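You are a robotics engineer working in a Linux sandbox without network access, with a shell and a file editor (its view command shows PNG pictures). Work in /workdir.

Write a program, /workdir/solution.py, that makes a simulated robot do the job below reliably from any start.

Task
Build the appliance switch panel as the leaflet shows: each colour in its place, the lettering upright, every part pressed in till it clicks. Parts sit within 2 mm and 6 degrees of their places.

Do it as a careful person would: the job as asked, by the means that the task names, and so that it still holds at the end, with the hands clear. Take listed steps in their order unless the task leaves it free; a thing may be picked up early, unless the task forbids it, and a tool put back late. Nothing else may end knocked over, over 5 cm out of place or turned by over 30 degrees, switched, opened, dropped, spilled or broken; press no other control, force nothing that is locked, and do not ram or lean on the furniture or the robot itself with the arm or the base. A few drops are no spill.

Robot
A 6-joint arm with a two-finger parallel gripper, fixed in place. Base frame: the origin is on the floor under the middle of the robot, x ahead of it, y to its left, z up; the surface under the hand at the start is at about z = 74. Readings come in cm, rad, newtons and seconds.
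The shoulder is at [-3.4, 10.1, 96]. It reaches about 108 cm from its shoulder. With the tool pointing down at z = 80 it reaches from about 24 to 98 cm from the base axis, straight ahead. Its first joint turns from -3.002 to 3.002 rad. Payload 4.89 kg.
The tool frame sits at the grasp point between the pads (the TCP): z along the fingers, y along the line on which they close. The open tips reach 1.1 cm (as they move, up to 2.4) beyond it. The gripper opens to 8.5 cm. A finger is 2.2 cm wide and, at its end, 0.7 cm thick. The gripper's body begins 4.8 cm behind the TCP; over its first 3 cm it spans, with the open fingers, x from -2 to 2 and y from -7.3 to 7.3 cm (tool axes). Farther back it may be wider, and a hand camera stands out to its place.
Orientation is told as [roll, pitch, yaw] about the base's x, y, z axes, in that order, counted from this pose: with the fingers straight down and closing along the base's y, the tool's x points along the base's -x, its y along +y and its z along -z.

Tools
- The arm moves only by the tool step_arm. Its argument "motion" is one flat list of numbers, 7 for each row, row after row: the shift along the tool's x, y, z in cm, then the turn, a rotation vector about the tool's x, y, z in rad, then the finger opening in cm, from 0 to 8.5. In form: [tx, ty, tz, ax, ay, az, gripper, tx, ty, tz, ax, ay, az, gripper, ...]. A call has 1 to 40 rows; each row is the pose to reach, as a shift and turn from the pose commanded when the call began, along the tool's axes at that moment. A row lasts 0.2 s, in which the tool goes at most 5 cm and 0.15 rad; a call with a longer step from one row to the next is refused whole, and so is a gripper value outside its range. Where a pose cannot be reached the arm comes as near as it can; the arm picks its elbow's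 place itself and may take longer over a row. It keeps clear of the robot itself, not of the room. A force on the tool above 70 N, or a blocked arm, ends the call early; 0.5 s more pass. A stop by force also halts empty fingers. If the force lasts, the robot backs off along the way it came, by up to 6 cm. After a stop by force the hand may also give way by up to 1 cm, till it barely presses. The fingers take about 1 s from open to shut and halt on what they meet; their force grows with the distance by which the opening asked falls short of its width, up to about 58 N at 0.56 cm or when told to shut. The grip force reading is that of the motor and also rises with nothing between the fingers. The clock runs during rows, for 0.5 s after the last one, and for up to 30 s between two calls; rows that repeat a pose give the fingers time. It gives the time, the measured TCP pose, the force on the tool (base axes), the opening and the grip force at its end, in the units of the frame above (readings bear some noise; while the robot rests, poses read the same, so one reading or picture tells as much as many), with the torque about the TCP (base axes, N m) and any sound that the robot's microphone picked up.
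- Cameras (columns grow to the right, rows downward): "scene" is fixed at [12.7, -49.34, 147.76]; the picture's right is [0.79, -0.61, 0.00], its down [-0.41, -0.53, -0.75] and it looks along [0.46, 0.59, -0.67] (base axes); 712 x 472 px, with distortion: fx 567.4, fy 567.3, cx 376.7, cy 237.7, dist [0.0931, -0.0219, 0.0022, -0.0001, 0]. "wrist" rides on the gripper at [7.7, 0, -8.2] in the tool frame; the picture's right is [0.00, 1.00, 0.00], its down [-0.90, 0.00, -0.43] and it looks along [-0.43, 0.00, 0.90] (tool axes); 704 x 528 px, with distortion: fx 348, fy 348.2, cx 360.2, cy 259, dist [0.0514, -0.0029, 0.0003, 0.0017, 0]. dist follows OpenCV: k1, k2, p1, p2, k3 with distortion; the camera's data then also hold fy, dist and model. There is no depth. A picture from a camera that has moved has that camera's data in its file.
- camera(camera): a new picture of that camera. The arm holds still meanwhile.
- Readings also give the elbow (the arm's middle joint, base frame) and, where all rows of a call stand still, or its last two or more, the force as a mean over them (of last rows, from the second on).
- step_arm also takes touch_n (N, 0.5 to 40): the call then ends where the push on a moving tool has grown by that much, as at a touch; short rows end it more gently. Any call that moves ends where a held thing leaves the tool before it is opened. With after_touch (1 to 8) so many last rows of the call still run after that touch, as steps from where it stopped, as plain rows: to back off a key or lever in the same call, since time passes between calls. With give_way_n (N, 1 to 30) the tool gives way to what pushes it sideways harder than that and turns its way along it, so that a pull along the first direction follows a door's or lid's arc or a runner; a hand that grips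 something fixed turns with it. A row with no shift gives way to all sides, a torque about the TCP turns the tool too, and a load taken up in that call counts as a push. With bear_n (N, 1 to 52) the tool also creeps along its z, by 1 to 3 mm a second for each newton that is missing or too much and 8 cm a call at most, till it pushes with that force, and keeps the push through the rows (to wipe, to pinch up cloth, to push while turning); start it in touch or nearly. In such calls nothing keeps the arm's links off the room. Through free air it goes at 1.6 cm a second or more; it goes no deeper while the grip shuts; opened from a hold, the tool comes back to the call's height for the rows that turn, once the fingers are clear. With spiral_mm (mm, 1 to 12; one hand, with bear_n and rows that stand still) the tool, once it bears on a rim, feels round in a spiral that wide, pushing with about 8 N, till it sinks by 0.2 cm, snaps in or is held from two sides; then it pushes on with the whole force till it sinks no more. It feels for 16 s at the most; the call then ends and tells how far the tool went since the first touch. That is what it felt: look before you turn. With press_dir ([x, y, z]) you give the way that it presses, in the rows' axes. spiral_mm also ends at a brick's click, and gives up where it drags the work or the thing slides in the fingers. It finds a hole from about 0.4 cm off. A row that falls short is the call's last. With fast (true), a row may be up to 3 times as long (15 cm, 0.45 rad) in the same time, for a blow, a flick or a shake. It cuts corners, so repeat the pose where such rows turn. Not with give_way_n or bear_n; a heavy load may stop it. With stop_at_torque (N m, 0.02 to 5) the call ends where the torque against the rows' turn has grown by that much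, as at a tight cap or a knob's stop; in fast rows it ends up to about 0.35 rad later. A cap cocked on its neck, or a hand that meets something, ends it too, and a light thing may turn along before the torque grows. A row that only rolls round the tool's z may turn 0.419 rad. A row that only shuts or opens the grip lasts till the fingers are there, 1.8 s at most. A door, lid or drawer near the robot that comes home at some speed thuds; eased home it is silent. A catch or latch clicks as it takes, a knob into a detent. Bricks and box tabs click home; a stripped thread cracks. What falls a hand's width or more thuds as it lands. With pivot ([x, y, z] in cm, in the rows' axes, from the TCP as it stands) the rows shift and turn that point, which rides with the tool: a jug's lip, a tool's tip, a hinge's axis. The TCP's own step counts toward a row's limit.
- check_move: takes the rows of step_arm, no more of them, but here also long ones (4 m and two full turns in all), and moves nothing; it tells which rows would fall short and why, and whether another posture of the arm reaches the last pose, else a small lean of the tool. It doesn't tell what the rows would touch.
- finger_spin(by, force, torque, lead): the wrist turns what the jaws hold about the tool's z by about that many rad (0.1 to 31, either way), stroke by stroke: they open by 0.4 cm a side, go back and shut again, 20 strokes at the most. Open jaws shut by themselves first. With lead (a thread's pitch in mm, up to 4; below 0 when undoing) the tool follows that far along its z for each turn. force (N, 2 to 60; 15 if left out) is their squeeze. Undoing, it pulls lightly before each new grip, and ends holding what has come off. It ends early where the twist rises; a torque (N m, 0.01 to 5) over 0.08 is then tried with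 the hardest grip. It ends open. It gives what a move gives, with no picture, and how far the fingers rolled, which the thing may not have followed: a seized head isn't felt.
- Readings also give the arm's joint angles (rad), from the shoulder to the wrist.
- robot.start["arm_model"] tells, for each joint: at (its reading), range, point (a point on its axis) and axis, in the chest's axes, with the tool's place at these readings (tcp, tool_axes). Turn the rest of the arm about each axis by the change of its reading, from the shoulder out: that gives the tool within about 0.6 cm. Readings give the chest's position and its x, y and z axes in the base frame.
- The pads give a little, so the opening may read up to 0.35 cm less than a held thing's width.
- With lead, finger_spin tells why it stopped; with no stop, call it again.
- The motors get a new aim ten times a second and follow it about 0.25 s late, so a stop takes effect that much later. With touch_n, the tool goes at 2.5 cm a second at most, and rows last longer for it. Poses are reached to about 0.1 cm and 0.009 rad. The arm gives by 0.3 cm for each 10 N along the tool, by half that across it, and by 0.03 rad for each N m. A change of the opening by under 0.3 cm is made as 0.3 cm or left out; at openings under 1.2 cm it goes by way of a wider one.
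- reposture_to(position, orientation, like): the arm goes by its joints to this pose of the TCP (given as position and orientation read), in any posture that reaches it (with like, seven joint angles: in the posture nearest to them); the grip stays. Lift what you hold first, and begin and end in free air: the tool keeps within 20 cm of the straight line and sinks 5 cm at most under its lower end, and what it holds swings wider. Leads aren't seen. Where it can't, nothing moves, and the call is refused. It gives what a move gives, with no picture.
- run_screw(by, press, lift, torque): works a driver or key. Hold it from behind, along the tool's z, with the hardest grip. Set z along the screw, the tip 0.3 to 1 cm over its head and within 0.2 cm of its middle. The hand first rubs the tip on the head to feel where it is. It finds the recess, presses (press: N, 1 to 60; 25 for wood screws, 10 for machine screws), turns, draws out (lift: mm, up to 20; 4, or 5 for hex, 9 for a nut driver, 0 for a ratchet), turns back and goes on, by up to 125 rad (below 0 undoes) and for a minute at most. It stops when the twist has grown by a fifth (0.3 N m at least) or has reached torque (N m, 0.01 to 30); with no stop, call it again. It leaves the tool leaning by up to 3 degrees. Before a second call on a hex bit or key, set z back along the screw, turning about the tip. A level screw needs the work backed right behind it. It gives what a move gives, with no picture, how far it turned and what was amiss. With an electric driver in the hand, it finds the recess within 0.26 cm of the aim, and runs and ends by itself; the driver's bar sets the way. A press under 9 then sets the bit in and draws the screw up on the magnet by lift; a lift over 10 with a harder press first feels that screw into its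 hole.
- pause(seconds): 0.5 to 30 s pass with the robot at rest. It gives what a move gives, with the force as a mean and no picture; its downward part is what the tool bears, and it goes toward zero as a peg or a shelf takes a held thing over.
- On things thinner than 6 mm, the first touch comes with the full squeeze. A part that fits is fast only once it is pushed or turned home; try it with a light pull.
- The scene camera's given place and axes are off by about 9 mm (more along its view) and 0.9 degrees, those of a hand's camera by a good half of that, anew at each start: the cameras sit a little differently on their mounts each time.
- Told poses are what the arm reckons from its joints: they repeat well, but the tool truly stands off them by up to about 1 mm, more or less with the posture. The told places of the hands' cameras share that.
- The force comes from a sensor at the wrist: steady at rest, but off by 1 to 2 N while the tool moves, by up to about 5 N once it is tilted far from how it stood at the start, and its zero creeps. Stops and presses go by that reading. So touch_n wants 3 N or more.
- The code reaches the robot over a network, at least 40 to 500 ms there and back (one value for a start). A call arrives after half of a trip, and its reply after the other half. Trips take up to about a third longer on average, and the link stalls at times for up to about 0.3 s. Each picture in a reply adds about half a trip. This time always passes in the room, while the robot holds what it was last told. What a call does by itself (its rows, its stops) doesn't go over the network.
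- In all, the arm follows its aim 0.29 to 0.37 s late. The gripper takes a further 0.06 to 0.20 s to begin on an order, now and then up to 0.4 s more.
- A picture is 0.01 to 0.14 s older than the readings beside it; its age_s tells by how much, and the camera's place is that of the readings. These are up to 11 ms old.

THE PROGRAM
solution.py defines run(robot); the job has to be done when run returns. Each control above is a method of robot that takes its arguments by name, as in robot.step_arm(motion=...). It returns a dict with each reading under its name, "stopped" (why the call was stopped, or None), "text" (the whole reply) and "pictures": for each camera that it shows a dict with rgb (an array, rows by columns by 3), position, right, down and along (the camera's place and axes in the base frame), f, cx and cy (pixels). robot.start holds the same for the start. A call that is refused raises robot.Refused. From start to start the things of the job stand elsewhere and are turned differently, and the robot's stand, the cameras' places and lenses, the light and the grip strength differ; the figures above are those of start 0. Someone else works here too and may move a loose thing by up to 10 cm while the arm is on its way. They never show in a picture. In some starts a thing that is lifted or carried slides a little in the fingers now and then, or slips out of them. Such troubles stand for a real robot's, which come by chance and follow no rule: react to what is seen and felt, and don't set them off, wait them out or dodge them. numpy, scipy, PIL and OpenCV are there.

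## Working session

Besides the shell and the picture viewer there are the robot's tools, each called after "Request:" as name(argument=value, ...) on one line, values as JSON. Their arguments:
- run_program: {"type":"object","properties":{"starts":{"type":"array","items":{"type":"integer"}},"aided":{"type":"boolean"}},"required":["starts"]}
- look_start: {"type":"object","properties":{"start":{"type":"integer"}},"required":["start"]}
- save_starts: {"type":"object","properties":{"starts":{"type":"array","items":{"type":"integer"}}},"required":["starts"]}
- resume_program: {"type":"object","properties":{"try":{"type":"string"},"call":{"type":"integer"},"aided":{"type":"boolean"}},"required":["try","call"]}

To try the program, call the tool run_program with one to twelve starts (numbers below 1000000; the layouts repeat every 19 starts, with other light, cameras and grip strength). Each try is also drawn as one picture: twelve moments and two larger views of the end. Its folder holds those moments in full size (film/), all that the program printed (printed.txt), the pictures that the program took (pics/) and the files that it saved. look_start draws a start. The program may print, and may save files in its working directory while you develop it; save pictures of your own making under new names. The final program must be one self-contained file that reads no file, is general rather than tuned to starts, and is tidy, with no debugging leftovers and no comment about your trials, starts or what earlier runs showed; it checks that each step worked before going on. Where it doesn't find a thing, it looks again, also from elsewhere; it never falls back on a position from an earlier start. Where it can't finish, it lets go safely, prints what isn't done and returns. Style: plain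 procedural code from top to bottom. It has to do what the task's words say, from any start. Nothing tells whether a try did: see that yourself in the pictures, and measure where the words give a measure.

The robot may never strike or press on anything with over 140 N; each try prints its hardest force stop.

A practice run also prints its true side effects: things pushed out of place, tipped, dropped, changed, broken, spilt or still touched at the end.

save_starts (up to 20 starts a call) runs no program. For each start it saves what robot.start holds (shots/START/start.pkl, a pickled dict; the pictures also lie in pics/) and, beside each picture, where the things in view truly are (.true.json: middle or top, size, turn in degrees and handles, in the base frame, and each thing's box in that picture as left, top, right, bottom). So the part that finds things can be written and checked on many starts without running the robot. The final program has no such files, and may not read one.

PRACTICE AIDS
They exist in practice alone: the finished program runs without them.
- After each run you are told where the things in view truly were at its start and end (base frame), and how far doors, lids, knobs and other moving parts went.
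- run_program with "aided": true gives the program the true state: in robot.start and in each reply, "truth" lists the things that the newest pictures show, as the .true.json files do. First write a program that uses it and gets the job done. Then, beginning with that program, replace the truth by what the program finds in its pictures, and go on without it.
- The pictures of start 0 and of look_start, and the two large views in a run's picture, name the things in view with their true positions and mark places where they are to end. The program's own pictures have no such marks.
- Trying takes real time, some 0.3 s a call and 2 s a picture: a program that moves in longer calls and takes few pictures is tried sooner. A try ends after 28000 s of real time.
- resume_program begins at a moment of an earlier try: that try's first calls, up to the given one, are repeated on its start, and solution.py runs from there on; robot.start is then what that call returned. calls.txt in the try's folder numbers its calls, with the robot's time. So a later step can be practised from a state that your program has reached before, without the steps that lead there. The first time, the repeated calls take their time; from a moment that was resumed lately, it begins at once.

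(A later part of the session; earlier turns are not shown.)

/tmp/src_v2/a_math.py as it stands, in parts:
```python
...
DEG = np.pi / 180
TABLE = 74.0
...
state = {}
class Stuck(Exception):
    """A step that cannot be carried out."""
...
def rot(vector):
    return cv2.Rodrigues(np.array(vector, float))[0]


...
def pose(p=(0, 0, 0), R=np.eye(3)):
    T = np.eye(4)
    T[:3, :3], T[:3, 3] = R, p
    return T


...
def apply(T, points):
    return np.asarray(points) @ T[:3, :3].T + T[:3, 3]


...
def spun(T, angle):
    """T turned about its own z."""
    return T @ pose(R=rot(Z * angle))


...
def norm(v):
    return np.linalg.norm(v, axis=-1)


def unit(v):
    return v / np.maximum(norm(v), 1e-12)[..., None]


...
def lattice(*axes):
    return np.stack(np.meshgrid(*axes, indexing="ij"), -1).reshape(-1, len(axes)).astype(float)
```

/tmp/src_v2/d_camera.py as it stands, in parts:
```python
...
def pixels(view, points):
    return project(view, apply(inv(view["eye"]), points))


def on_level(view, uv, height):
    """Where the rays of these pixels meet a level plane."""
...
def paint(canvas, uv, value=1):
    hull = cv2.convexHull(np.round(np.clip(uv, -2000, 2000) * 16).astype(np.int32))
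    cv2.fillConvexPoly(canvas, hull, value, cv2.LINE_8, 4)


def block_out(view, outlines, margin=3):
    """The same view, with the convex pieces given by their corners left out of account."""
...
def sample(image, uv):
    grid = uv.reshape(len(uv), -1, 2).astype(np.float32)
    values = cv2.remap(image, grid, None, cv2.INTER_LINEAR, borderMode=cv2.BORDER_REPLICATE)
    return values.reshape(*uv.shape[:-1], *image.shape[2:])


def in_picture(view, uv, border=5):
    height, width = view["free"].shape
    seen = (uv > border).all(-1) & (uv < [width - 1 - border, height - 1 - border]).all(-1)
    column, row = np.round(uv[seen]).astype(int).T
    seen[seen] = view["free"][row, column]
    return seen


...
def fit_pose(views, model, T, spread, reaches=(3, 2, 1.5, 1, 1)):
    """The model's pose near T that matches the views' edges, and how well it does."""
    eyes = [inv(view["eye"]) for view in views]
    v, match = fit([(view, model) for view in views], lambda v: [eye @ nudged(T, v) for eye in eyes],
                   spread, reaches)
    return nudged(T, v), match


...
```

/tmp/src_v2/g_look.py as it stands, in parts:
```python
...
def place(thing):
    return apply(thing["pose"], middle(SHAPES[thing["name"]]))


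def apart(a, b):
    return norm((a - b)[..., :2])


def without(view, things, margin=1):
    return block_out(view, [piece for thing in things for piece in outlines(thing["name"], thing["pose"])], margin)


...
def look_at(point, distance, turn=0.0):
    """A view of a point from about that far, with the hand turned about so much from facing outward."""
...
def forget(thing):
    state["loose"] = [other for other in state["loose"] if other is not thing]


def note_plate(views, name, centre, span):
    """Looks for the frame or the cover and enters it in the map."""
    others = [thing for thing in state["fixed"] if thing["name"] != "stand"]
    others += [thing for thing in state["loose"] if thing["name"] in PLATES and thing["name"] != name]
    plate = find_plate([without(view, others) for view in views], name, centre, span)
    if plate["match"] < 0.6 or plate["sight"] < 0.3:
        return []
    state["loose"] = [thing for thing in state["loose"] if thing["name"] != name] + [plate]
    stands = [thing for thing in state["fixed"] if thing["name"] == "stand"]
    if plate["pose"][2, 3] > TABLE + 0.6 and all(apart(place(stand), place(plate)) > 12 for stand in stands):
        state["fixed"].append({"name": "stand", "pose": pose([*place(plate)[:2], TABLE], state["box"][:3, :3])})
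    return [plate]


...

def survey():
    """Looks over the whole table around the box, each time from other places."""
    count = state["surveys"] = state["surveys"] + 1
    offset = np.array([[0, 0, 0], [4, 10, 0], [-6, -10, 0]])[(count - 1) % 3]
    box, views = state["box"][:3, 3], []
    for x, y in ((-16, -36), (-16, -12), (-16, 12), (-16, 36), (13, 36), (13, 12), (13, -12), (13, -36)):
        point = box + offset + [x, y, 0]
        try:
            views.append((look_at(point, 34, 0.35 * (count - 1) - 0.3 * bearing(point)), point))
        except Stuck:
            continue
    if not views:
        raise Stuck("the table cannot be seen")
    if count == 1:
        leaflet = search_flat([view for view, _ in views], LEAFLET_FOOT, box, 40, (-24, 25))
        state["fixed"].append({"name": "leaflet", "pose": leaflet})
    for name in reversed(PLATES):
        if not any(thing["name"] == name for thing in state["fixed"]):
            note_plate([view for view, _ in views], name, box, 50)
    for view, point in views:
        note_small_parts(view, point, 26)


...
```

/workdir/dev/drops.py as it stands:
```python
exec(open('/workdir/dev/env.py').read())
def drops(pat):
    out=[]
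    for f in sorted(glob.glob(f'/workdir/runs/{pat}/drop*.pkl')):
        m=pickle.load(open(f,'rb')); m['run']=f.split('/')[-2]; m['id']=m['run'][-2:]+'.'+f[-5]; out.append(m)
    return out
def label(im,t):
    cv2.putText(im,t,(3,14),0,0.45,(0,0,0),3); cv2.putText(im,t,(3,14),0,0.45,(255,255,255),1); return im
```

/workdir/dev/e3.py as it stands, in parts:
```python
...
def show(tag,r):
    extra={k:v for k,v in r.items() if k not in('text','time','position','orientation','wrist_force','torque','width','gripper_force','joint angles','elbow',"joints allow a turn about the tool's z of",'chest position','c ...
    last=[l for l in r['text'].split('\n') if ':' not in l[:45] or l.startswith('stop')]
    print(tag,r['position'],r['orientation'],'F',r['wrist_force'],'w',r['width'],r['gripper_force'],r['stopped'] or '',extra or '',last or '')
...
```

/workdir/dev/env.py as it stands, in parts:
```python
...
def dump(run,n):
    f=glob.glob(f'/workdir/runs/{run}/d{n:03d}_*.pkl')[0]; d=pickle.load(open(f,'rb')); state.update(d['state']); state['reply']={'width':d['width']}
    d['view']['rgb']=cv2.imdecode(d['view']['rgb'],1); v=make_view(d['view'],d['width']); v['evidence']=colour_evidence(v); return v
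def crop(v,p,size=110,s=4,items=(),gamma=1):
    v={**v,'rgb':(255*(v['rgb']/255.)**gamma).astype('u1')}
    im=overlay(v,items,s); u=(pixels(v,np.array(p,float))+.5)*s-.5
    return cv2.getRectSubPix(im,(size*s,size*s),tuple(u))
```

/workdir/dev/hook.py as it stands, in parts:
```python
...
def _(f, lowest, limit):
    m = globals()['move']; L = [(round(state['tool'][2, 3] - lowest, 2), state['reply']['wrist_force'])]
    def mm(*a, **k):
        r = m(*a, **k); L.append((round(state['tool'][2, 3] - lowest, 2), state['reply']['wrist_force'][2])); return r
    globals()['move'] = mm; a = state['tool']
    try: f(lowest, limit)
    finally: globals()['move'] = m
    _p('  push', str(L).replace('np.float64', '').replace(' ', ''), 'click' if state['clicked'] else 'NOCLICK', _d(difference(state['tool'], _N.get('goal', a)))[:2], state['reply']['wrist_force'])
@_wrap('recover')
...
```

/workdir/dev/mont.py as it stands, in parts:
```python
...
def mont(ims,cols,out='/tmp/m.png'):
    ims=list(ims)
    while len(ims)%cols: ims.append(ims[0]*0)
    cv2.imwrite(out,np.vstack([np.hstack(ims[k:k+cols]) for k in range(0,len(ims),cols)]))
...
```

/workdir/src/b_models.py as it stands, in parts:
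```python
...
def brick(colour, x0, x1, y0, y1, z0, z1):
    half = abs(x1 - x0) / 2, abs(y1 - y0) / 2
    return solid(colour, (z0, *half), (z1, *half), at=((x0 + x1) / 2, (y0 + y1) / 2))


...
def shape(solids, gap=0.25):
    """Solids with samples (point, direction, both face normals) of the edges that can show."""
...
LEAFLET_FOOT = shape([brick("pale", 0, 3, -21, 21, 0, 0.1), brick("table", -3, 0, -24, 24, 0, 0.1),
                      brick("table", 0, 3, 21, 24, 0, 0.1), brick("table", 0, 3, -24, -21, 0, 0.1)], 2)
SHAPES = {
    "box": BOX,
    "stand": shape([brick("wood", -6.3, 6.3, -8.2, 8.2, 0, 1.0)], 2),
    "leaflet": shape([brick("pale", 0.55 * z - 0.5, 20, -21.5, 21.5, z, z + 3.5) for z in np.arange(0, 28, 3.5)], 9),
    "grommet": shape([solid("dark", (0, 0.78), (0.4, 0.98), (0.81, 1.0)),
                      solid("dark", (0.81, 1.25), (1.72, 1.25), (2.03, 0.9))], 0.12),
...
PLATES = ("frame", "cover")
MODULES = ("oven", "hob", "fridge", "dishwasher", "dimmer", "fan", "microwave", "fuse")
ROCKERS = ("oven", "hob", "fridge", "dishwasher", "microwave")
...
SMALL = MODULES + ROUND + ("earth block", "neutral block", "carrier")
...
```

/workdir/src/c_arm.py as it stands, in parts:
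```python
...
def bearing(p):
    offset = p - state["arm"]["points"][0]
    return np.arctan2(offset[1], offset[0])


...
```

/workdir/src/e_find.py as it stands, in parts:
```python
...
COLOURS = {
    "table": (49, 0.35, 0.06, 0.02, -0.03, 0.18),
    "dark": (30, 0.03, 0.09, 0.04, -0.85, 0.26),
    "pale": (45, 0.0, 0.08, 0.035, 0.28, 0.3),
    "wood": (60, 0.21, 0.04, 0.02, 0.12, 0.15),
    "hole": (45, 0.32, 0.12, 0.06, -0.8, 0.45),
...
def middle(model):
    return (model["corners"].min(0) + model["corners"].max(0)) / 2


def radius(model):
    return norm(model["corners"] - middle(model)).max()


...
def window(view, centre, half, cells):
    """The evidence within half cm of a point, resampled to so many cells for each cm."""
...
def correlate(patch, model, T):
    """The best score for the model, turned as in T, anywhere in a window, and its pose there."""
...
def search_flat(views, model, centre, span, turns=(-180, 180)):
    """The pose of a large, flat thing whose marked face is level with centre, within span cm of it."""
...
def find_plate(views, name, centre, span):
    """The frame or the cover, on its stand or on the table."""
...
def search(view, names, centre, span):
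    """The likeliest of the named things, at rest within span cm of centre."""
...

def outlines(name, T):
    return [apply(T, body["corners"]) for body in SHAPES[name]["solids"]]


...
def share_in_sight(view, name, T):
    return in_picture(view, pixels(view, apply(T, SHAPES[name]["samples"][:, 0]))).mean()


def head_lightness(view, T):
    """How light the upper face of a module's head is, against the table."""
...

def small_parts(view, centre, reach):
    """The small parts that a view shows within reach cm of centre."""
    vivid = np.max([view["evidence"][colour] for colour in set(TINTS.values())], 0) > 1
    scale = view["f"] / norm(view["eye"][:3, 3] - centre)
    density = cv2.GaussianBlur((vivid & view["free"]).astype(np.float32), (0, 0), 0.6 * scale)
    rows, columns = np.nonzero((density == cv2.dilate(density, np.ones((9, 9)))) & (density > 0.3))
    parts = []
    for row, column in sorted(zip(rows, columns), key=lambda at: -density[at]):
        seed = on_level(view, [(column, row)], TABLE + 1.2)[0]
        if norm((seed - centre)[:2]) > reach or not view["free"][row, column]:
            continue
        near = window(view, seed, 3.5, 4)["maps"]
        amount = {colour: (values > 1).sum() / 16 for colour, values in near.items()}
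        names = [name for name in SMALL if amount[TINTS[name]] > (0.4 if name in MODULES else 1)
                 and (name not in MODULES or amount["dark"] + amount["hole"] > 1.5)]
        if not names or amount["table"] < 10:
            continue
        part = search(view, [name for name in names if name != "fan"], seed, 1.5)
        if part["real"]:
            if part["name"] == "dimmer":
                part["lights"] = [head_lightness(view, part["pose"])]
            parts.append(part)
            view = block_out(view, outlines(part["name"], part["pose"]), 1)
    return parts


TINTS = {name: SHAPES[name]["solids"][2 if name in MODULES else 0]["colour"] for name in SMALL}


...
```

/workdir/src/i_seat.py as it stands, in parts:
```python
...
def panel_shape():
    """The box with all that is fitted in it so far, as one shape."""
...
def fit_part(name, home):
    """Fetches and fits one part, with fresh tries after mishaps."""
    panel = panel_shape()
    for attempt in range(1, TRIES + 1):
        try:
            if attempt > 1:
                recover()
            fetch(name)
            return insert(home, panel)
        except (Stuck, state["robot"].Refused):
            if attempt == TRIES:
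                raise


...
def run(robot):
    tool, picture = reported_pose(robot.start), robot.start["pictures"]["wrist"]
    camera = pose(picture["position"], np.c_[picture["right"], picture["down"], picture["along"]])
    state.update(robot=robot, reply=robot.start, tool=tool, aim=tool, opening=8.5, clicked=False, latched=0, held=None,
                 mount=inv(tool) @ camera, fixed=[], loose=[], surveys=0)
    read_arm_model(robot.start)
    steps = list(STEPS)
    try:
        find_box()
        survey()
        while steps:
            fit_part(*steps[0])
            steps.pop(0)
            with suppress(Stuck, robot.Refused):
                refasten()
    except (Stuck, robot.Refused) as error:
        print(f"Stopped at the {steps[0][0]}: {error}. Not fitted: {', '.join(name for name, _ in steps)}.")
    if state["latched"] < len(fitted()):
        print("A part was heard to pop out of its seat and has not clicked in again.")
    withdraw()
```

View /tmp/a.png

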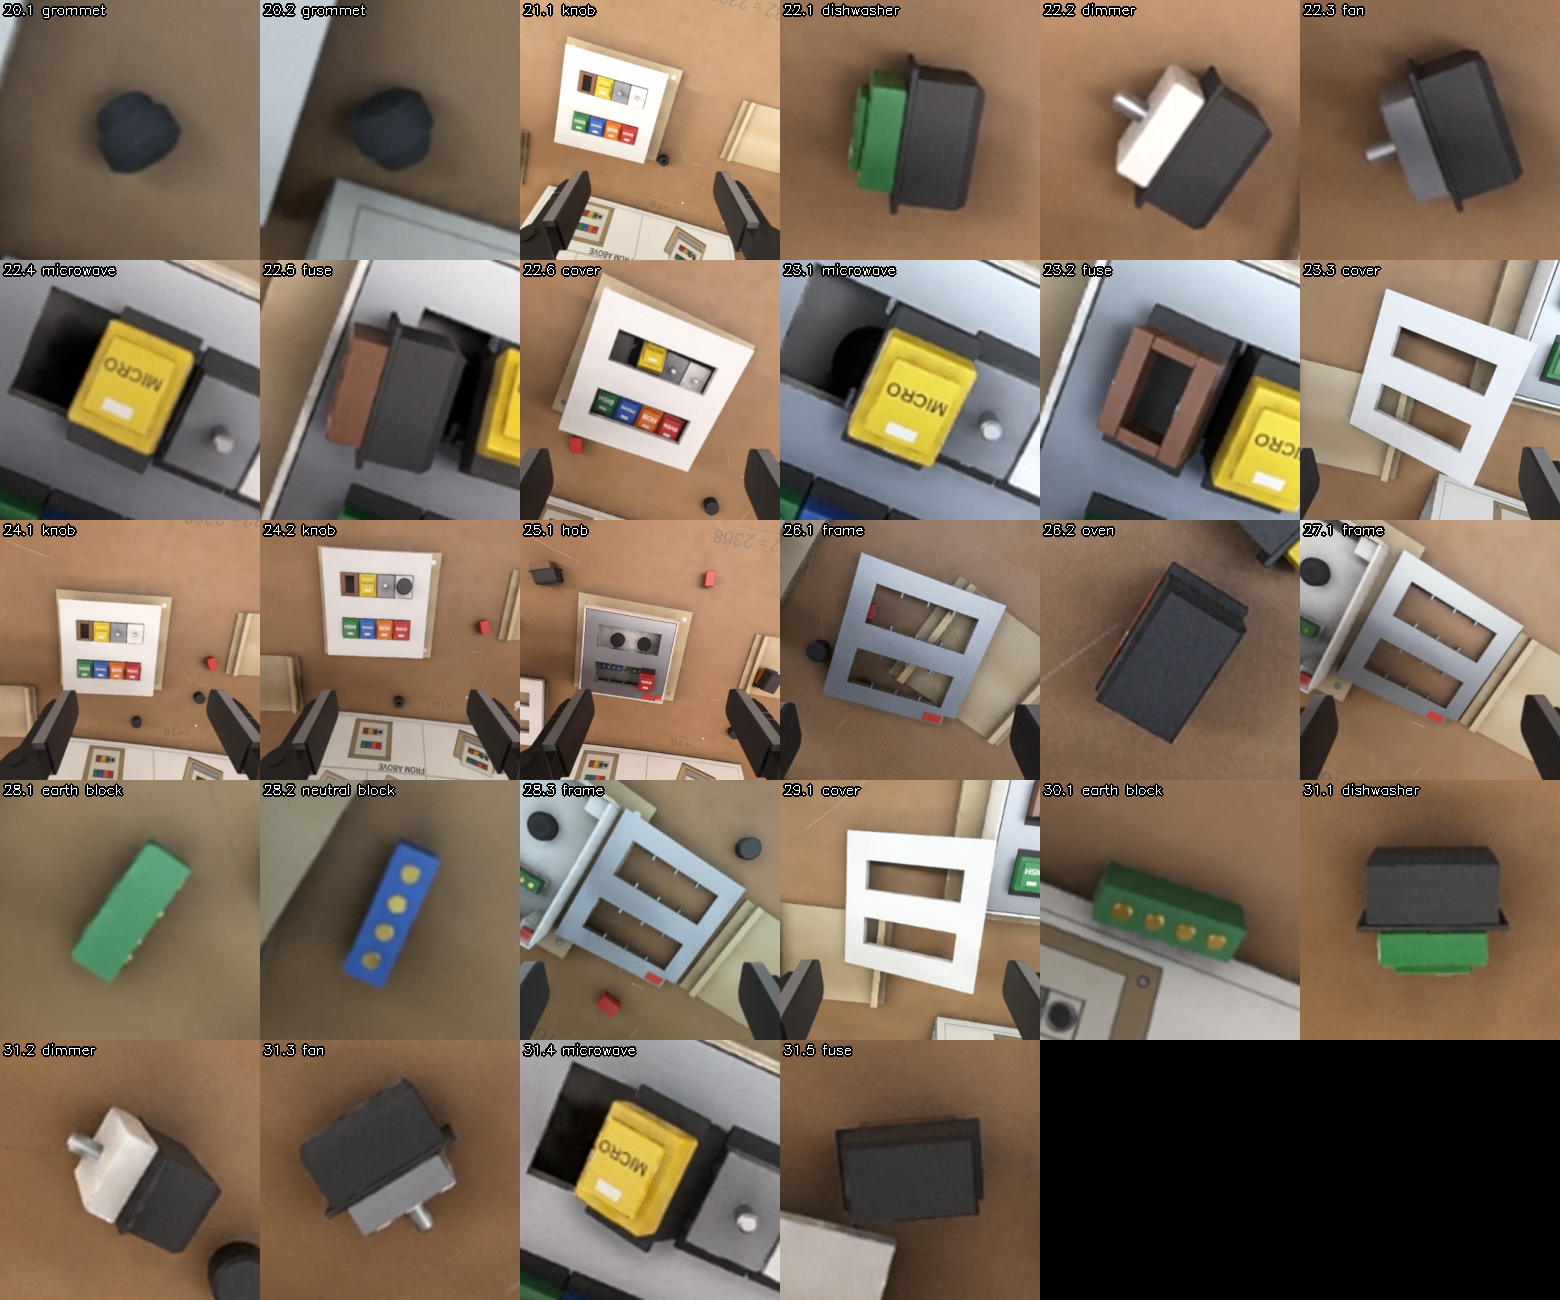

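```bash
cd /workdir && grep -h "locate knob" runs/019_start21/log.txt runs/019_start24/log.txt | cut -c1-100 | head -14; grep -h -B3 -A1 "did not close" runs/019_start23/log.txt runs/019_start29/log.txt | cut -c1-150; grep -h -B2 -A3 NOCLICK runs/019_start2[239]/log.txt | cut -c1-170|head -20; grep -h -A8 "STEP cover" runs/019_start2[14]/log.txt | cut -c1-170;  grep -h "left the" runs/019_start29/log.txt | cut -c1-200|head -1; python - <<'E'
exec(open('/workdir/dev/drops.py').read())
import re
ims=[]
for run in ['019_start21','019_start24']+['016_start%d'%i for i in (20,26,28,29,30,31,33)]:
    f=f'/workdir/runs/{run}/'+('log.txt' if '019' in run else 'printed.txt')
    L=re.findall(r'p(\d+)\]  locate knob \[(.*?)\]',open(f).read())
    for n,p in L[:7 if '019' in run else 1]:
        v=dump(run,int(n)); p=state['box'][:3,3]+np.array(p.split(),float)+Z*1.2
        ims.append(label(crop(v,p,60,3,gamma=0.6),run[-2:]+' '+n))
mont(ims,7,'/tmp/a.png')
E
```

```text
[846 p71]  locate knob [ 5.91 19.27  0.  ] up [0. 0. 1.] match 0.97 sight 1.00 [] pics 1
[892 p77]  locate knob [ 8.52 11.7   0.  ] up [0. 0. 1.] match 0.93 sight 1.00 [] pics 2
[967 p82]  locate knob [-14.91  23.97   0.  ] up [-0. -0.  1.] match 0.97 sight 1.00 [] pics 1
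[1043 p87]  locate knob [-14.9   23.85   0.  ] up [ 0. -0.  1.] match 0.97 sight 1.00 [] pics 1
[1118 p92]  locate knob [-14.97  23.83   0.  ] up [-0. -0.  1.] match 0.96 sight 1.00 [] pics 1
[1193 p97]  locate knob [-14.88  23.82   0.  ] up [ 0. -0.  1.] match 0.97 sight 1.00 [] pics 1
[1269 p102]  locate knob [-14.95  23.83   0.  ] up [-0. -0.  1.] match 0.96 sight 1.00 [] pics 1
[1344 p107]  locate knob [-14.99  23.8    0.  ] up [0. 0. 1.] match 0.96 sight 1.00 [] pics 1
[923 p68]  locate knob [14.13  8.27  0.  ] up [0. 0. 1.] match 0.91 sight 1.00 [] pics 1
[984 p75]  locate knob [10.48 18.1   0.  ] up [0. 0. 1.] match 0.90 sight 1.00 [] pics 3
[1061 p87]  locate knob [17.08  5.55  0.  ] up [ 0. -0.  1.] match 0.92 sight 1.00 [] pics 9
[1118 p94]  locate knob [18.95  4.52  0.  ] up [0. 0. 1.] match 0.95 sight 1.00 [] pics 3
[1205 p99]  locate knob [-26.99  17.85   0.  ] up [-0. -0.  1.] match 0.97 sight 1.00 [] pics 1
[1291 p104]  locate knob [-26.98  17.83   0.  ] up [0. 0. 1.] match 0.98 sight 1.00 [] pics 1
[238 p30]   push [((0.39),[-0.6,-0.5,0.7]),((0.38),9.1),((0.38),16.3),((0.37),22.3),((0.25),29.7),((0.26),2.7)] click [ 0.03 -0.09] [-1.1, -0.8, 2.7]
[239 p30] STEP oven
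[242 p31]  locate oven [14.79 -2.83  1.21] up [ 0.   -1.    0.04] match 0.86 sight 1.00 [] pics 1
[251 p31]  STUCK the fingers did not close on it ['fit_part', 'fetch', 'make_room', 'pick']
[251 p31]  pick oven [-0. -0. 28.] w 0.00/4.20 open 5.6 True
--
[396 p35]   push [((1.42),[-0.1,0.1,2.0]),((1.38),7.9),((0.9),3.7),((0.75),8.5),((0.69),14.3),((0.61),19.8),((0.14),19.0),((0.15),1.3)] click [0.01 0.
[400 p35] STEP hob
[405 p36]  locate hob [  4.18 -17.8    1.21] up [-0.   -1.    0.04] match 0.72 sight 1.00 [] pics 1
[416 p36]  STUCK the fingers did not close on it ['fit_part', 'fetch', 'make_room', 'pick']
[416 p36]  pick hob [2. 0. 2.] w 0.00/3.40 open 4.8 True
[216 p31]    touch [ 0.05  0.04  0.45 -0.37 -0.17 -0.11] F [0.0, -0.5, 0.4]
[222 p31]     SLID frame [-0.01  0.01 -0.44] tilt 3 call 9 at [0.07 0.19 7.15] w 3.53
[222 p31]   push [((0.47),[0.0,-0.5,0.4]),((0.45),8.3),((0.45),14.7),((0.44),21.6),((0.31),27.3),((-0.01),27.5),((-0.0),1.0)] NOCLICK [0.07 0.04] [-0.3, -0.7, 1.0]
[233 p31]    touch [-0.01 -0.01  0.61  0.28  0.    0.08] F [-0.2, -0.5, 0.9]
[239 p31]     move None None F [1.3, -1.4, 4.6] w 0.0 [ 0.1  -0.02  7.99]
[246 p31]   push [((0.36),[1.3,-1.4,4.6]),((0.36),11.0),((0.35),17.3),((0.33),26.0),((0.32),32.4),((0.24),38.7),((0.26),4.4)] click [ 0.13 -0.21] [1.4, -1.5, 4.4]
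--
[210 p30]   held [ 0.04 -0.   -0.01  0.01 -0.14 -0.05] match 0.78 (213, 218) [(array([-0.02, -0.03,  0.04]), -90.0, 0)]
[210 p30]   panel [0.03 0.01 0.07] lean [-0.2  0.  89.9]
[220 p30]   push [((0.16),[-0.4,-1.1,3.5]),((0.15),9.1),((0.14),17.9),((0.12),24.5),((-0.1),27.6),((-0.07),1.8)] NOCLICK [-0.05 -0.  ] [0.0, -1.6, 1.8]
[232 p30]    touch [ 0.05 -0.02  0.29 -0.11 -0.12  0.19] F [-0.6, -0.5, 0.7]
[238 p30]   push [((0.39),[-0.6,-0.5,0.7]),((0.38),9.1),((0.38),16.3),((0.37),22.3),((0.25),29.7),((0.26),2.7)] click [ 0.03 -0.09] [-1.1, -0.8, 2.7]
[239 p30] STEP oven
--
[255 p30]   panel [ 0.   -0.01  0.06] lean [-0.3 -0.  89.9]
[268 p30]     SLID frame [-0.09  0.04 -0.23] tilt 0 call 8 at [-0.01  0.03  7.01] w 3.52
[268 p30]   push [((0.16),[-0.3,0.1,2.4]),((0.16),11.4),((0.15),17.5),((0.14),23.7),((-0.15),27.2),((-0.12),0.8)] NOCLICK [-0.01  0.  ] [-0.2, 0.4, 0.8]
[280 p30]    touch [-0.    0.02  0.29 -0.    0.    0.25] F [0.4, 0.3, 0.8]
[292 p30]   push [((0.39),[0.4,0.3,0.8]),((0.38),6.8),((0.37),15.6),((0.37),22.4),((0.36),30.9),((0.35),37.1),((0.25),44.4),((0.27),0.9)] click [-0.01 -0.04] [0.5, -0.1, 
[294 p30] STEP oven
[803 p67] STEP cover
[807 p68]  locate cover [ 15.97 -23.     1.18] up [ 0. -0.  1.] match 0.83 sight 1.00 [] pics 1
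[818 p69]  pick cover [ -0.  -0. -90.] w 3.04/3.06 open 4.5 False
[821 p70]   held [ 0.02 -0.   -0.   -0.01  0.01  0.02] match 0.76 (248, 249) [(array([-0.04, -0.01,  0.01]), -90.0, 0)]
[821 p70]   panel [ 0.01 -0.01  0.04] lean [  0.    0.  -89.9]
[824 p70]    touch [-0.04  0.05  1.05  0.1  -0.13  0.1 ] F [0.9, 0.0, 2.2]
[835 p70]    touch [ 0.04 -0.03  0.3   0.06  0.12  0.04] F [1.2, -0.4, 2.0]
[841 p70]   push [((0.4),[1.2,-0.4,2.0]),((0.39),8.6),((0.37),19.0),((0.36),26.3),((0.27),33.6),((0.29),1.8)] click [-0.    0.32] [1.0, -0.2, 1.8]
[842 p70] STEP knob
--
[873 p64] STEP cover
[878 p65]  locate cover [ 15.95 -22.98   1.14] up [ 0. -0.  1.] match 0.81 sight 1.00 [] pics 1
[891 p66]  pick cover [ -0.  -0. -90.] w 3.04/3.06 open 4.5 False
[894 p67]   held [ 0.    0.   -0.   -0.01  0.02 -0.01] match 0.96 (182, 197) [(array([ 0.05, -0.1 , -0.02]), -90.0, 0)]
[894 p67]   panel [-0.01  0.02  0.  ] lean [ -0.1  -0.  -89.8]
[898 p67]    touch [ 0.03  0.    1.14  0.22 -0.11 -0.15] F [-0.9, 0.5, 2.0]
[910 p67]    touch [-0.05  0.01  0.31 -0.11  0.11  0.05] F [-0.4, 0.2, 1.0]
[918 p67]   push [((0.41),[-0.4,0.2,1.0]),((0.4),7.0),((0.39),16.2),((0.38),23.5),((0.31),32.7),((0.3),1.0)] click [-0.07  0.45] [-0.5, 0.7, 1.0]
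[919 p67] STEP knob
[991 p66]     move None stopped in row 11: the held thing left the tool; the commanded pose is now the measured one F [0.0, -0.3, -0.4] w 0.0 [ -9.08 -23.09  11.81]
```

View /tmp/a.png

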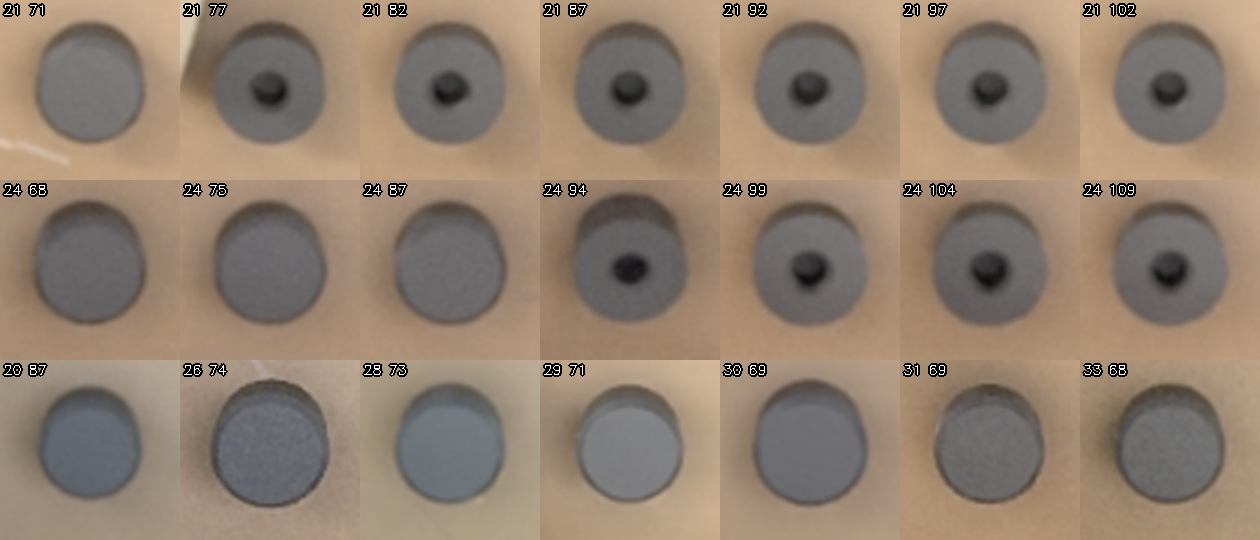

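```bash
cd /workdir && grep -h -A3 "did not close" runs/019_start23/log.txt runs/019_start29/log.txt | grep locate | cut -c1-120; python - <<'E'
def sub(f,a,b):
    s=open(f).read(); assert s.count(a)==1,(f,a,s.count(a)); open(f,'w').write(s.replace(a,b))
sub('src/b_models.py','shape([brick("pale", 0.55 * z - 0.5, 20, -21.5, 21.5, z, z + 3.5) for z in np.arange(0, 28, 3.5)], 9)','shape([brick("pale", 0.55 * z, 20, -21.5, 21.5, z, z + 2) for z in range(0, 28, 2)], 9)')
f='src/e_find.py'
sub(f,'''def outlines(name, T):''','''def crossing(starts, ends):
    """The point nearest to some lines, and its mean distance from them."""
    ways = unit(ends - starts)
    across = np.eye(3) - ways[:, :, None] * ways[:, None]
    point = np.linalg.solve(across.sum(0) + 0.002 * np.eye(3), (across @ starts[..., None]).sum(0)[:, 0] + 0.002 * ends.mean(0))
    return point, norm((across @ (point - starts)[..., None])[..., 0]).mean()


def search_freely(views, name, centre, span):
    """The named thing, turned any way, within span cm of a point that several views show."""
    model, size, random = SHAPES[name], radius(SHAPES[name]), np.random.default_rng(0)
    patches = [window(view, centre, size + span + 0.5, (30 if name in PLATES else 16) / size) for view in views]
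    eyes = np.array([view["eye"][:3, 3] for view in views])

    def trial(point, R):
        scores, poses = zip(*(correlate(patch, model, pose(point - R @ middle(model), R)) for patch in patches))
        point, miss = crossing(eyes, np.array([apply(T, middle(model)) for T in poses]))
        return np.mean(scores) / (1 + (miss / 0.4) ** 2), point, R

    turns = Rotation.from_quat(random.normal(size=(20000, 4))).as_matrix()
    turns = turns[turns[:, 2, 2] > (0.75 if name in PLATES else -1)][:1200]
    found = []
    for best in sorted((trial(centre, R) for R in turns), key=lambda option: -option[0])[:14]:
        for spread in np.linspace(8, 2, 30) * DEG:
            best = max(best, trial(best[1], rot(random.normal(0, spread, 3)) @ best[2]), key=lambda option: option[0])
        score, point, R = best
        T, match = fit_pose(views, model, pose(point - R @ middle(model), R), [0.4, 0.4, 0.6, 0.15, 0.15, 0.15],
                            (5, 4, 3, 3, 2, 1.5, 1, 1))
        found.append({"name": name, "pose": T, "match": match, "rank": match * max(score, 0) ** 0.3, "score": score,
                      "sight": max(share_in_sight(view, name, T) for view in views)})
    return max(found, key=lambda thing: thing["rank"])


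def outlines(name, T):''')
f='src/g_look.py'
sub(f,'''def survey():''','''def unexplained(view, name):
    """The view with little weight on colours that known things account for, and with a map of how
    thickly the named part's colours still lie."""
    known = {colour: np.zeros(view["free"].shape, np.uint8) for colour in COLOURS}
    for thing in state["fixed"] + state["loose"]:
        for body, corners in zip(SHAPES[thing["name"]]["solids"], outlines(thing["name"], thing["pose"])):
            for colour in ALIKE.get(body["colour"], [body["colour"]]):
                paint(known[colour], pixels(view, corners))
    view = without(view, [thing for thing in state["fixed"] if thing["name"] == "leaflet"])
    evidence = dict(view["evidence"])
    for colour, mask in known.items():
        evidence[colour] = np.where(cv2.dilate(mask, np.ones((7, 7))), np.minimum(evidence[colour], 0.8), evidence[colour])
    own = np.max([evidence[colour] for colour in {TINTS[name], SHAPES[name]["solids"][0]["colour"]}], 0)
    blur = 0.4 * radius(SHAPES[name]) * view["f"] / (view["eye"][2, 3] - TABLE)
    density = cv2.GaussianBlur(((own > 1) & view["free"]).astype(np.float32), (0, 0), blur)
    return {**view, "evidence": evidence, "density": density}


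def densest(views, centre, span):
    """The point near centre at which the views' density maps agree best."""
    steps = np.arange(-span, span + 0.1, 0.4)
    points = lattice(steps + centre[0], steps + centre[1], TABLE + np.arange(0.7, 9, 0.4))
    grid = points.reshape(len(steps), -1, 3)
    return points[np.prod([sample(view["density"], pixels(view, grid)) + 0.02 for view in views], 0).argmax()]


def survey():''')
f='src/e_find.py'
sub(f,'''TINTS = {name: SHAPES[name]["solids"][2 if name in MODULES else 0]["colour"] for name in SMALL}
''','''TINTS = {name: SHAPES[name]["solids"][2 if name in MODULES else 0]["colour"] for name in SMALL + PLATES}
ALIKE = {"wood": ["wood", "pale", "brown"], "hole": ["hole", "dark", "brown"], "dark": ["dark", "hole"],
         "red": ["red", "orange", "brown"], "orange": ["orange", "red", "yellow", "brown"]}
''')
E
cat > dev/t5.py <<'E'
exec(open('/workdir/dev/drops.py').read())
ims=[]
for m in drops(sys.argv[1]):
    if not m['true'] or (len(sys.argv)>2 and m['id'] not in sys.argv[2:]): continue
    n=m['name']; t0=time.time()
    vs=[dump(m['run'],k) for k in (m['pics'][3:]+m['pics'][:1])]
    c=np.array(m['true']['centre']); vs=[unexplained(v,n) for v in vs]
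    if not in_picture(vs[2],pixels(vs[2],c[None]))[0]: vs=vs[:2]
    p=densest(vs,c+[1,-1,0],5)
    r=search_freely(vs,n,p,6 if n in PLATES else 1.5)
    print(m['id'],n,len(vs),'seed',(p-c).round(1),'err',(place(r)-c).round(2),'tilt %.0f/%.0f'%(np.arccos(np.clip(r['pose'][2,2],-1,1))/DEG,m['true']['tilt']),'match %.2f score %.1f  %.0fs'%(r['match'],r['score'],time.time()-t0),flush=True)
    big=n in PLATES
    ims.append(label(cv2.resize(crop(vs[0],c,340 if big else 130,1 if big else 2,[(SHAPES[n],r['pose'])]),(260,260),interpolation=cv2.INTER_AREA),m['id']+' '+n))
mont(ims,6,'/tmp/a.png')
E
python dev/t5.py '019_*'
```

```text
[260 p33]  locate oven [ 13.62 -11.65   1.21] up [-0.   -1.    0.04] match 0.86 sight 1.00 [] pics 2
[428 p38]  locate hob [ -2.86 -13.42   1.21] up [ 0.   -1.    0.03] match 0.83 sight 1.00 [] pics 2
20.1 grommet 3 seed [0.  0.4 0.3] err [-0.    0.15  0.02] tilt 64/62 match 0.69 score 18.9  2s
20.2 grommet 3 seed [ 0.   0.  -0.2] err [-0.01  0.12 -0.02] tilt 91/90 match 0.72 score 19.5  2s
22.1 dishwasher 3 seed [0.  0.4 0.7] err [0.02 0.11 0.04] tilt 88/87 match 0.81 score 47.5  5s
22.2 dimmer 3 seed [ 0.4  0.4 -0.1] err [0.07 0.19 0.03] tilt 86/87 match 0.74 score 52.9  5s
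22.3 fan 2 seed [-0.4  0.4  0.7] err [0.04 0.1  0.05] tilt 86/87 match 0.72 score 48.5  4s
22.4 microwave 3 seed [-0.4  0.   0.6] err [-0.03  0.15 -0.01] tilt 21/22 match 0.79 score 38.8  5s
22.5 fuse 3 seed [0.8 0.8 0.4] err [0.01 0.04 0.06] tilt 86/87 match 0.76 score 34.1  8s
22.6 cover 3 seed [ 6.  -4.   0.7] err [ 0.02  0.15 -0.05] tilt 6/6 match 0.92 score 260.6  5s
23.1 microwave 3 seed [-0.4  0.   1.6] err [-0.09 -0.02 -0.09] tilt 6/5 match 0.85 score 34.9  5s
23.2 fuse 3 seed [-1.6  0.   0.3] err [-0.02  0.03 -0.18] tilt 14/16 match 0.81 score 22.4  7s
23.3 cover 3 seed [-3.6 -1.6 -2.8] err [-0.09  0.07 -0.12] tilt 19/19 match 0.89 score 533.3  5s
26.1 frame 3 seed [ 1.2 -4.4 -0.3] err [-0.05  0.1  -0.05] tilt 6/6 match 0.89 score 366.7  8s
26.2 oven 3 seed [0.  0.  0.6] err [0.05 0.04 0.03] tilt 180/180 match 0.89 score 44.3  5s
27.1 frame 3 seed [-1.2  1.2 -0.4] err [ 0.   -0.03 -0.06] tilt 6/6 match 0.87 score 403.2  8s
28.1 earth block 3 seed [0.  0.  0.1] err [-0.03  0.08  0.06] tilt 101/90 match 0.90 score 28.7  5s
28.2 neutral block 3 seed [0.  0.  0.4] err [0.   0.07 0.06] tilt 1/0 match 0.90 score 18.3  5s
28.3 frame 3 seed [-1.2  2.  -0.4] err [ 0.03  0.01 -0.02] tilt 6/6 match 0.86 score 408.7  8s
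29.1 cover 3 seed [-3.2 -2.  -2.7] err [-0.01  0.   -0.06] tilt 21/21 match 0.90 score 525.7  5s
30.1 earth block 3 seed [-0.4  0.   0.4] err [-0.03 -0.04  0.12] tilt 1/0 match 0.98 score 17.7  5s
31.1 dishwasher 2 seed [ 0.   0.  -0.1] err [-0.05  0.05  0.02] tilt 88/87 match 0.84 score 48.5  3s
31.2 dimmer 3 seed [0.  0.4 0.6] err [ 0.02  0.06 -0.06] tilt 80/79 match 0.78 score 45.1  5s
31.3 fan 3 seed [-0.4 -0.4 -0.1] err [-0.02 -0.01 -0.04] tilt 89/87 match 0.75 score 55.0  5s
31.4 microwave 3 seed [ 0.  -2.4 -5.3] err [-0.04  0.   -0.04] tilt 32/33 match 0.73 score 38.0  5s
31.5 fuse 2 seed [0. 0. 0.] err [-0.05 -0.    0.06] tilt 179/180 match 0.83 score 44.7  5s
```

```bash
cd /workdir && python - <<'E'
def sub(f,a,b):
    s=open(f).read(); assert s.count(a)==1,(f,a,s.count(a)); open(f,'w').write(s.replace(a,b))
f='src/e_find.py'
s=open(f).read()
a=s.index('def small_parts('); b=s.index('TINTS = {')
s=s[:a]+'''def peaks(density):
    """The pixels at which a map is high and highest, from the highest down."""
    rows, columns = np.nonzero((density == cv2.dilate(density, np.ones((9, 9)))) & (density > 0.3))
    return sorted(zip(columns, rows), key=lambda at: -density[at[::-1]])


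def in_reach(point):
    return 30 < norm((point - state["arm"]["points"][0])[:2]) < 106 and point[0] > 24


def small_parts(view, centre, reach):
    """The small parts that a view shows on the table within reach cm of centre.
    A module that lies on its head hides its colour and is taken for the one that is wanted."""
    vivid = np.max([view["evidence"][colour] for colour in set(TINTS.values())], 0) > 1
    scale = view["f"] / norm(view["eye"][:3, 3] - centre)
    wanted, parts = "dimmer" if state["wanted"] == "fan" else state["wanted"], []
    for column, row in peaks(cv2.GaussianBlur((vivid & view["free"]).astype(np.float32), (0, 0), 0.6 * scale)):
        seed = on_level(view, [(column, row)], TABLE + 1.2)[0]
        if norm((seed - centre)[:2]) > reach or not in_reach(seed) or not view["free"][row, column]:
            continue
        amount = {colour: (values > 1).sum() / 16 for colour, values in window(view, seed, 3.5, 4)["maps"].items()}
        names = [name for name in SMALL if name not in MODULES and amount[TINTS[name]] > 1]
        if amount["dark"] + amount["hole"] > 1.5:
            names += [name for name in MODULES if name != "fan" and (amount[TINTS[name]] > 0.4 or name == wanted)]
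        if not names or amount["table"] < 10:
            continue
        part = search(view, names, seed, 1.5)
        if part["real"]:
            view = block_out(view, outlines(part["name"], part["pose"]), 1)
            if part["name"] in MODULES and wanted in MODULES and part["pose"][2, 2] < -0.7:
                part["name"] = state["wanted"]
            elif part["name"] == "dimmer":
                part["lights"] = [head_lightness(view, part["pose"])]
            parts.append(part)
    return parts


'''+s[b:]
open(f,'w').write(s)
sub(f,''', "score": score,
''',''',
''')
f='src/g_look.py'
s=open(f).read()
a=s.index('def note_plate('); b=s.index('def unexplained(')
s=s[:a]+'''def named(name, things):
    return [thing for thing in things if thing["name"] == name]


def note_plate(views, name, centre, span):
    """Looks for the frame or the cover and enters it in the map; at first sight, also its stand."""
    others = [thing for thing in state["fixed"] if thing["name"] != "stand"]
    others += [thing for thing in state["loose"] if thing["name"] in PLATES and thing["name"] != name]
    plate = find_plate([without(view, others) for view in views], name, centre, span)
    if plate["match"] < 0.6 or plate["sight"] < 0.3:
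        return []
    state["loose"] = [thing for thing in state["loose"] if thing["name"] != name] + [plate]
    if plate["pose"][2, 3] > TABLE + 0.6 and all(stand["of"] != name for stand in named("stand", state["fixed"])):
        state["fixed"].append({"name": "stand", "of": name, "pose": pose([*place(plate)[:2], TABLE], state["box"][:3, :3])})
    return [plate]


def name_pale_modules():
    """The dimmer and the fan module differ only in that the dimmer's head is lighter."""
    pale = sorted((thing for thing in state["loose"] if "lights" in thing), key=lambda thing: -np.mean(thing["lights"]))
    lights = [np.mean(thing["lights"]) for thing in pale]
    if len(pale) == 2 and lights[0] > lights[1] + 0.2:
        state["mid light"] = np.mean(lights)
    for thing in pale:
        lighter = thing is pale[0] and (len(pale) > 1 or lights[0] > state["mid light"])
        thing["name"] = "dimmer" if lighter and not named("dimmer", state["fixed"]) else "fan"


def lamp_contrast(view, T):
    """Positive if a rocker's white lamp is at the +x end, negative if it is at the other."""
    patch = lattice(np.linspace(0.55, 0.75, 3), np.linspace(-0.35, 0.35, 9), [1.4])
    ends = [sample(view["image"], pixels(view, apply(T, patch * [end, 1, 1]))).min(-1) for end in (1, -1)]
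    return np.percentile(ends[0], 30) - np.percentile(ends[1], 30)


def bore_shows(view, T):
    """Whether the upper face of a standing knob has a dark hole in it."""
    ring = np.array([rot(Z * angle) @ X for angle in np.arange(0, 360, 30) * DEG])
    inner, outer = (sample(view["evidence"]["light"], pixels(view, apply(T, ring * size + 1.4 * Z))) for size in (0.17, 0.65))
    return np.median(inner) < np.median(outer) - 0.25


def upright(thing):
    return thing["pose"][2, 2] > 0.9


def tell_ends(view, part, twins=()):
    """Settles which way round a part lies whose ends have the same outline: by a mark, else as it lay before."""
    name, T = part["name"], part["pose"]
    if name == "knob":
        over = pose(1.4 * Z, rot(X * np.pi))
        if abs(T[2, 2]) > 0.8:
            T = T if T[2, 2] > 0 else T @ over
            part["pose"] = T @ over if bore_shows(view, T) else T
        elif any(T[:3, 2] @ twin["pose"][:3, 2] < -0.5 for twin in twins):
            part["pose"] = T @ over
    elif upright(part):
        if lamp_contrast(view, T) < 0 if name in ROCKERS else any(T[:3, 0] @ twin["pose"][:3, 0] < 0 for twin in twins):
            part["pose"] = spun(T, np.pi)


def note_small_parts(view, centre, reach, close=False):
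    """Enters the parts that a view shows in the map; a close view also strikes out what has gone."""
    view = without(view, state["fixed"] + [thing for thing in state["loose"] if thing["name"] in PLATES])
    found = small_parts(view, centre, reach)
    earlier = [thing for thing in state["loose"] if thing["name"] in SMALL]
    for part in found:
        twins = [old for old in earlier if apart(place(old), place(part)) < 1.8]
        earlier = [old for old in earlier if not any(old is twin for twin in twins)]
        if twins and part["sight"] < min(0.8, twins[0]["sight"]):
            continue
        for twin in twins:
            forget(twin)
            if "lights" in part:
                part["lights"] += twin.get("lights", [])
        tell_ends(view, part, twins)
        state["loose"].append(part)
    for old in earlier:
        if close and apart(place(old), centre) < reach - 2 and share_in_sight(view, old["name"], old["pose"]) > 0.85:
            forget(old)
    name_pale_modules()
    return found


def note(name, view, centre, close):
    """Enters in the map what a view shows of the named part and, if that is small, of its neighbours."""
    if name in PLATES:
        return note_plate([view], name, centre, 12 if close else 20)
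    return note_small_parts(view, centre, 11 if close else 22, close)


'''+s[b:]
a=s.index('def survey(')
s=s[:a]+'''def odd_spots(views, name):
    """Places where the views show the named part's colours and nothing known is, the plainest first."""
    spots = []
    for view in views:
        density = unexplained(view, name)["density"]
        for column, row in peaks(density):
            high, low = (on_level(view, [(column, row)], TABLE + height)[0] for height in (6, 1.5))
            spots.append((density[row, column], high if np.abs(high - state["box"][:3, 3])[:2].max() < 7.5 else low))
    return [spot for _, spot in sorted(spots, key=lambda option: -option[0]) if in_reach(spot)]


def find_astray(name, spots):
    """Looks from three sides at some of these spots for a part that does not lie flat on the table."""
    size, tried = radius(SHAPES[name]), []
    for spot in spots:
        if len(tried) == 4 or any(apart(spot, other) < 2 + size / 2 for other in tried):
            continue
        tried.append(spot)
        views = []
        for turn in (-1.3, 1.3, 0):
            with suppress(Stuck):
                views.append(unexplained(look_at(spot, 20 + size, turn), name))
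        if len(views) < 2:
            continue
        centre = spot if name in PLATES else densest(views, spot, 3)
        part = search_freely(views, name, centre, 1.5 + 0.6 * size)
        others = [thing for thing in state["fixed"] + state["loose"] if thing["name"] in SMALL]
        if part["match"] > 0.6 and all(norm(place(part) - place(thing)) > 1 for thing in others):
            if name in SMALL:
                tell_ends(views[-1], part)
            state["loose"].append({**part, "astray": True})
            return state["loose"][-1]
    return None


def survey():
    """Looks over the whole table around the box, each time from other places; returns the views."""
    count, state["surveys"] = state["surveys"], state["surveys"] + 1
    offset = np.array([[0, 0, 0], [4, 10, 0], [-6, -10, 0]])[count % 3]
    box, views, points = state["box"][:3, 3], [], []
    for x, y in ((-16, -36), (-16, -12), (-16, 12), (-16, 36), (13, 36), (13, 12), (13, -12), (13, -36)):
        point = box + offset + [x, y, 0]
        with suppress(Stuck):
            views.append(look_at(point, 34, 0.35 * count - 0.3 * bearing(point)))
            points.append(point)
    if not views:
        raise Stuck("the table cannot be seen")
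    if not named("leaflet", state["fixed"]):
        state["fixed"].append({"name": "leaflet", "pose": search_flat(views, LEAFLET_FOOT, box, 40, (-24, 25))})
    for name in reversed(PLATES):
        if not named(name, state["fixed"]):
            note_plate(views, name, box, 50)
    for view, point in zip(views, points):
        note_small_parts(view, point, 26)
    return views


def locate(name):
    """A loose part of that name, freshly seen from close by."""
    state["wanted"] = name
    for attempt in range(12):
        known = named(name, state["loose"])
        if known:
            guess = min(known, key=lambda thing: apart(place(thing), state["tool"][:3, 3]) + 100 * (thing["sight"] < 0.8))
            centre, turn = place(guess), (0, 0, 0.9, -0.9)[attempt % 4]
            found = named(name, note(name, look_at(centre, 27 if name in PLATES else 20, turn), centre, True))
            found = [part for part in found if any(part is thing for thing in state["loose"])]
            for part in found:
                if part["sight"] > 0.7 and apart(place(part), centre) < 5:
                    return part
            forget(guess)
            if any(part["sight"] > 0.7 for part in found) or found and attempt < 2:
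                continue
            for part in found:
                forget(part)
            views, spots = [look_at(centre, 34, turn + 0.5)], [centre]
            if not found:
                note(name, views[0], centre, False)
        elif state["surveys"] < 3:
            views, spots = survey(), []
        else:
            break
        if len(named(name, state["loose"])) < max(1, len(known)):
            odd = odd_spots(views, name)
            part = find_astray(name, spots + odd if name in PLATES else odd[:3] + spots + odd)
            if part:
                return part
    raise Stuck("it was not found")


'''
open(f,'w').write(s)
sub('src/i_seat.py','fixed=[], loose=[], surveys=0)','fixed=[], loose=[], surveys=0, wanted=None)\n    state["mid light"] = 0.36')
sub('src/i_seat.py','''    panel = panel_shape()
''','''    panel, state["surveys"] = panel_shape(), 0
''')
E
cat >> dev/env.py <<'E'
_dump0=dump
def dump(run,n):
    v=_dump0(run,n); state.setdefault('wanted',None); state.setdefault('mid light',0.36)
    for t in state['fixed']:
        if t['name']=='stand': t.setdefault('of','frame' if t['pose'][1,3]>state['box'][1,3] else 'cover')
    return v
E
cat > dev/t6.py <<'E'
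exec(open('/workdir/dev/drops.py').read())
for m in drops(sys.argv[1]):
    if (len(sys.argv)>2 and m['id'] not in sys.argv[2:]): continue
    n=m['name']; out=[]
    c=np.array(m['true']['centre']) if m['true'] else np.zeros(3)
    for k in m['pics'][:3]:
        v=dump(m['run'],k); sp=[]
        for s in odd_spots([v],n):
            if all(apart(s,o)>2+radius(SHAPES[n])/2 for o in sp): sp.append(s)
        hit=[i for i,s in enumerate(sp) if apart(s,c)<(8 if n in PLATES else 3.5)]
        out.append(f"{hit[0] if hit else ('-' if in_picture(v,pixels(v,c[None]))[0] else 'out')}/{len(sp)}")
    r=''
    if m['true']:
        v=dump(m['run'],m['pics'][3]); state['wanted']=n
        r=[(p['name'],(place(p)-c).round(1),round(np.arccos(np.clip(p['pose'][2,2],-1,1))/DEG),round(p['match'],2),round(p['sight'],2)) for p in note(n,v,c,True) if apart(place(p),c)<4]
    print(m['id'],n,out,m['true'] and m['true']['tilt'],str(r).replace('array','').replace('np.float64',''),flush=True)
E
python dev/t6.py '019_*'
```

```text
20.1 grommet ['0/4', '0/4', '0/3'] 62 [('grommet', ([ 0. ,  0.3, -0.2]), 0, 0.49, (1.0))]
20.2 grommet ['0/4', '0/2', '0/4'] 90 [('grommet', ([ 0. ,  0.1, -0.1]), 90, 0.73, (1.0))]
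21.1 knob ['out/1', '-/1', '-/1'] None 
22.1 dishwasher ['1/5', '0/3', '0/6'] 87 [('dishwasher', ([ 0.1,  0.1, -0.1]), 88, 0.8, (1.0))]
22.2 dimmer ['0/3', '0/2', '0/4'] 87 [('dimmer', ([ 0.1,  0.2, -0. ]), 89, 0.73, (1.0))]
22.3 fan ['out/5', '0/2', '0/5'] 87 [('fan', ([ 0. ,  0.2, -0. ]), 90, 0.77, (1.0))]
22.4 microwave ['0/3', '0/1', '0/2'] 22 []
22.5 fuse ['0/4', '0/1', '0/3'] 87 []
22.6 cover ['-/0', '-/0', '-/0'] 6 []
23.1 microwave ['0/1', '0/2', '0/1'] 5 []
23.2 fuse ['0/1', '0/1', '-/0'] 16 []
23.3 cover ['0/1', '0/2', '0/1'] 19 []
24.1 knob ['out/1', '-/1', '-/1'] None 
24.2 knob ['out/1', '-/1', '-/1'] None 
25.1 hob ['out/4', '-/5', '-/5'] None 
26.1 frame ['0/1', '-/0', '0/1'] 6 [('frame', ([-0. ,  0.1, -0.2]), 4, 0.91, (1.0))]
26.2 oven ['0/3', '0/3', '0/5'] 180 [('oven', ([ 0.1,  0. , -0. ]), 180, 0.92, (1.0))]
27.1 frame ['0/1', '0/1', '0/1'] 6 [('frame', ([ 0. , -0.2, -0.1]), 2, 0.77, (0.8))]
28.1 earth block ['0/1', '0/1', '0/1'] 90 [('earth block', ([-0.,  0., -0.]), 89, 0.81, (1.0))]
28.2 neutral block ['0/1', '0/1', '0/1'] 0 [('neutral block', ([ 0. ,  0.1, -0. ]), 0, 0.92, (1.0))]
28.3 frame ['0/1', '0/1', '0/1'] 6 [('frame', ([ 0.1, -0.1, -0.1]), 2, 0.73, (0.77))]
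29.1 cover ['0/1', '0/2', '0/1'] 21 []
30.1 earth block ['0/1', '0/1', '0/1'] 0 [('earth block', ([ 0.,  0., -0.]), 0, 0.93, (0.76))]
31.1 dishwasher ['out/4', '0/2', '0/4'] 87 [('dishwasher', ([-0. ,  0.1, -0. ]), 88, 0.87, (1.0))]
31.2 dimmer ['0/4', '0/2', '0/3'] 79 []
31.3 fan ['0/1', 'out/1', '0/3'] 87 [('fan', ([-0., -0., -0.]), 90, 0.77, (1.0))]
31.4 microwave ['0/1', '0/1', '0/1'] 33 []
31.5 fuse ['0/2', '0/2', '0/2'] 180 [('fuse', ([-0.1, -0. ,  0. ]), 180, 0.82, (1.0))]
```

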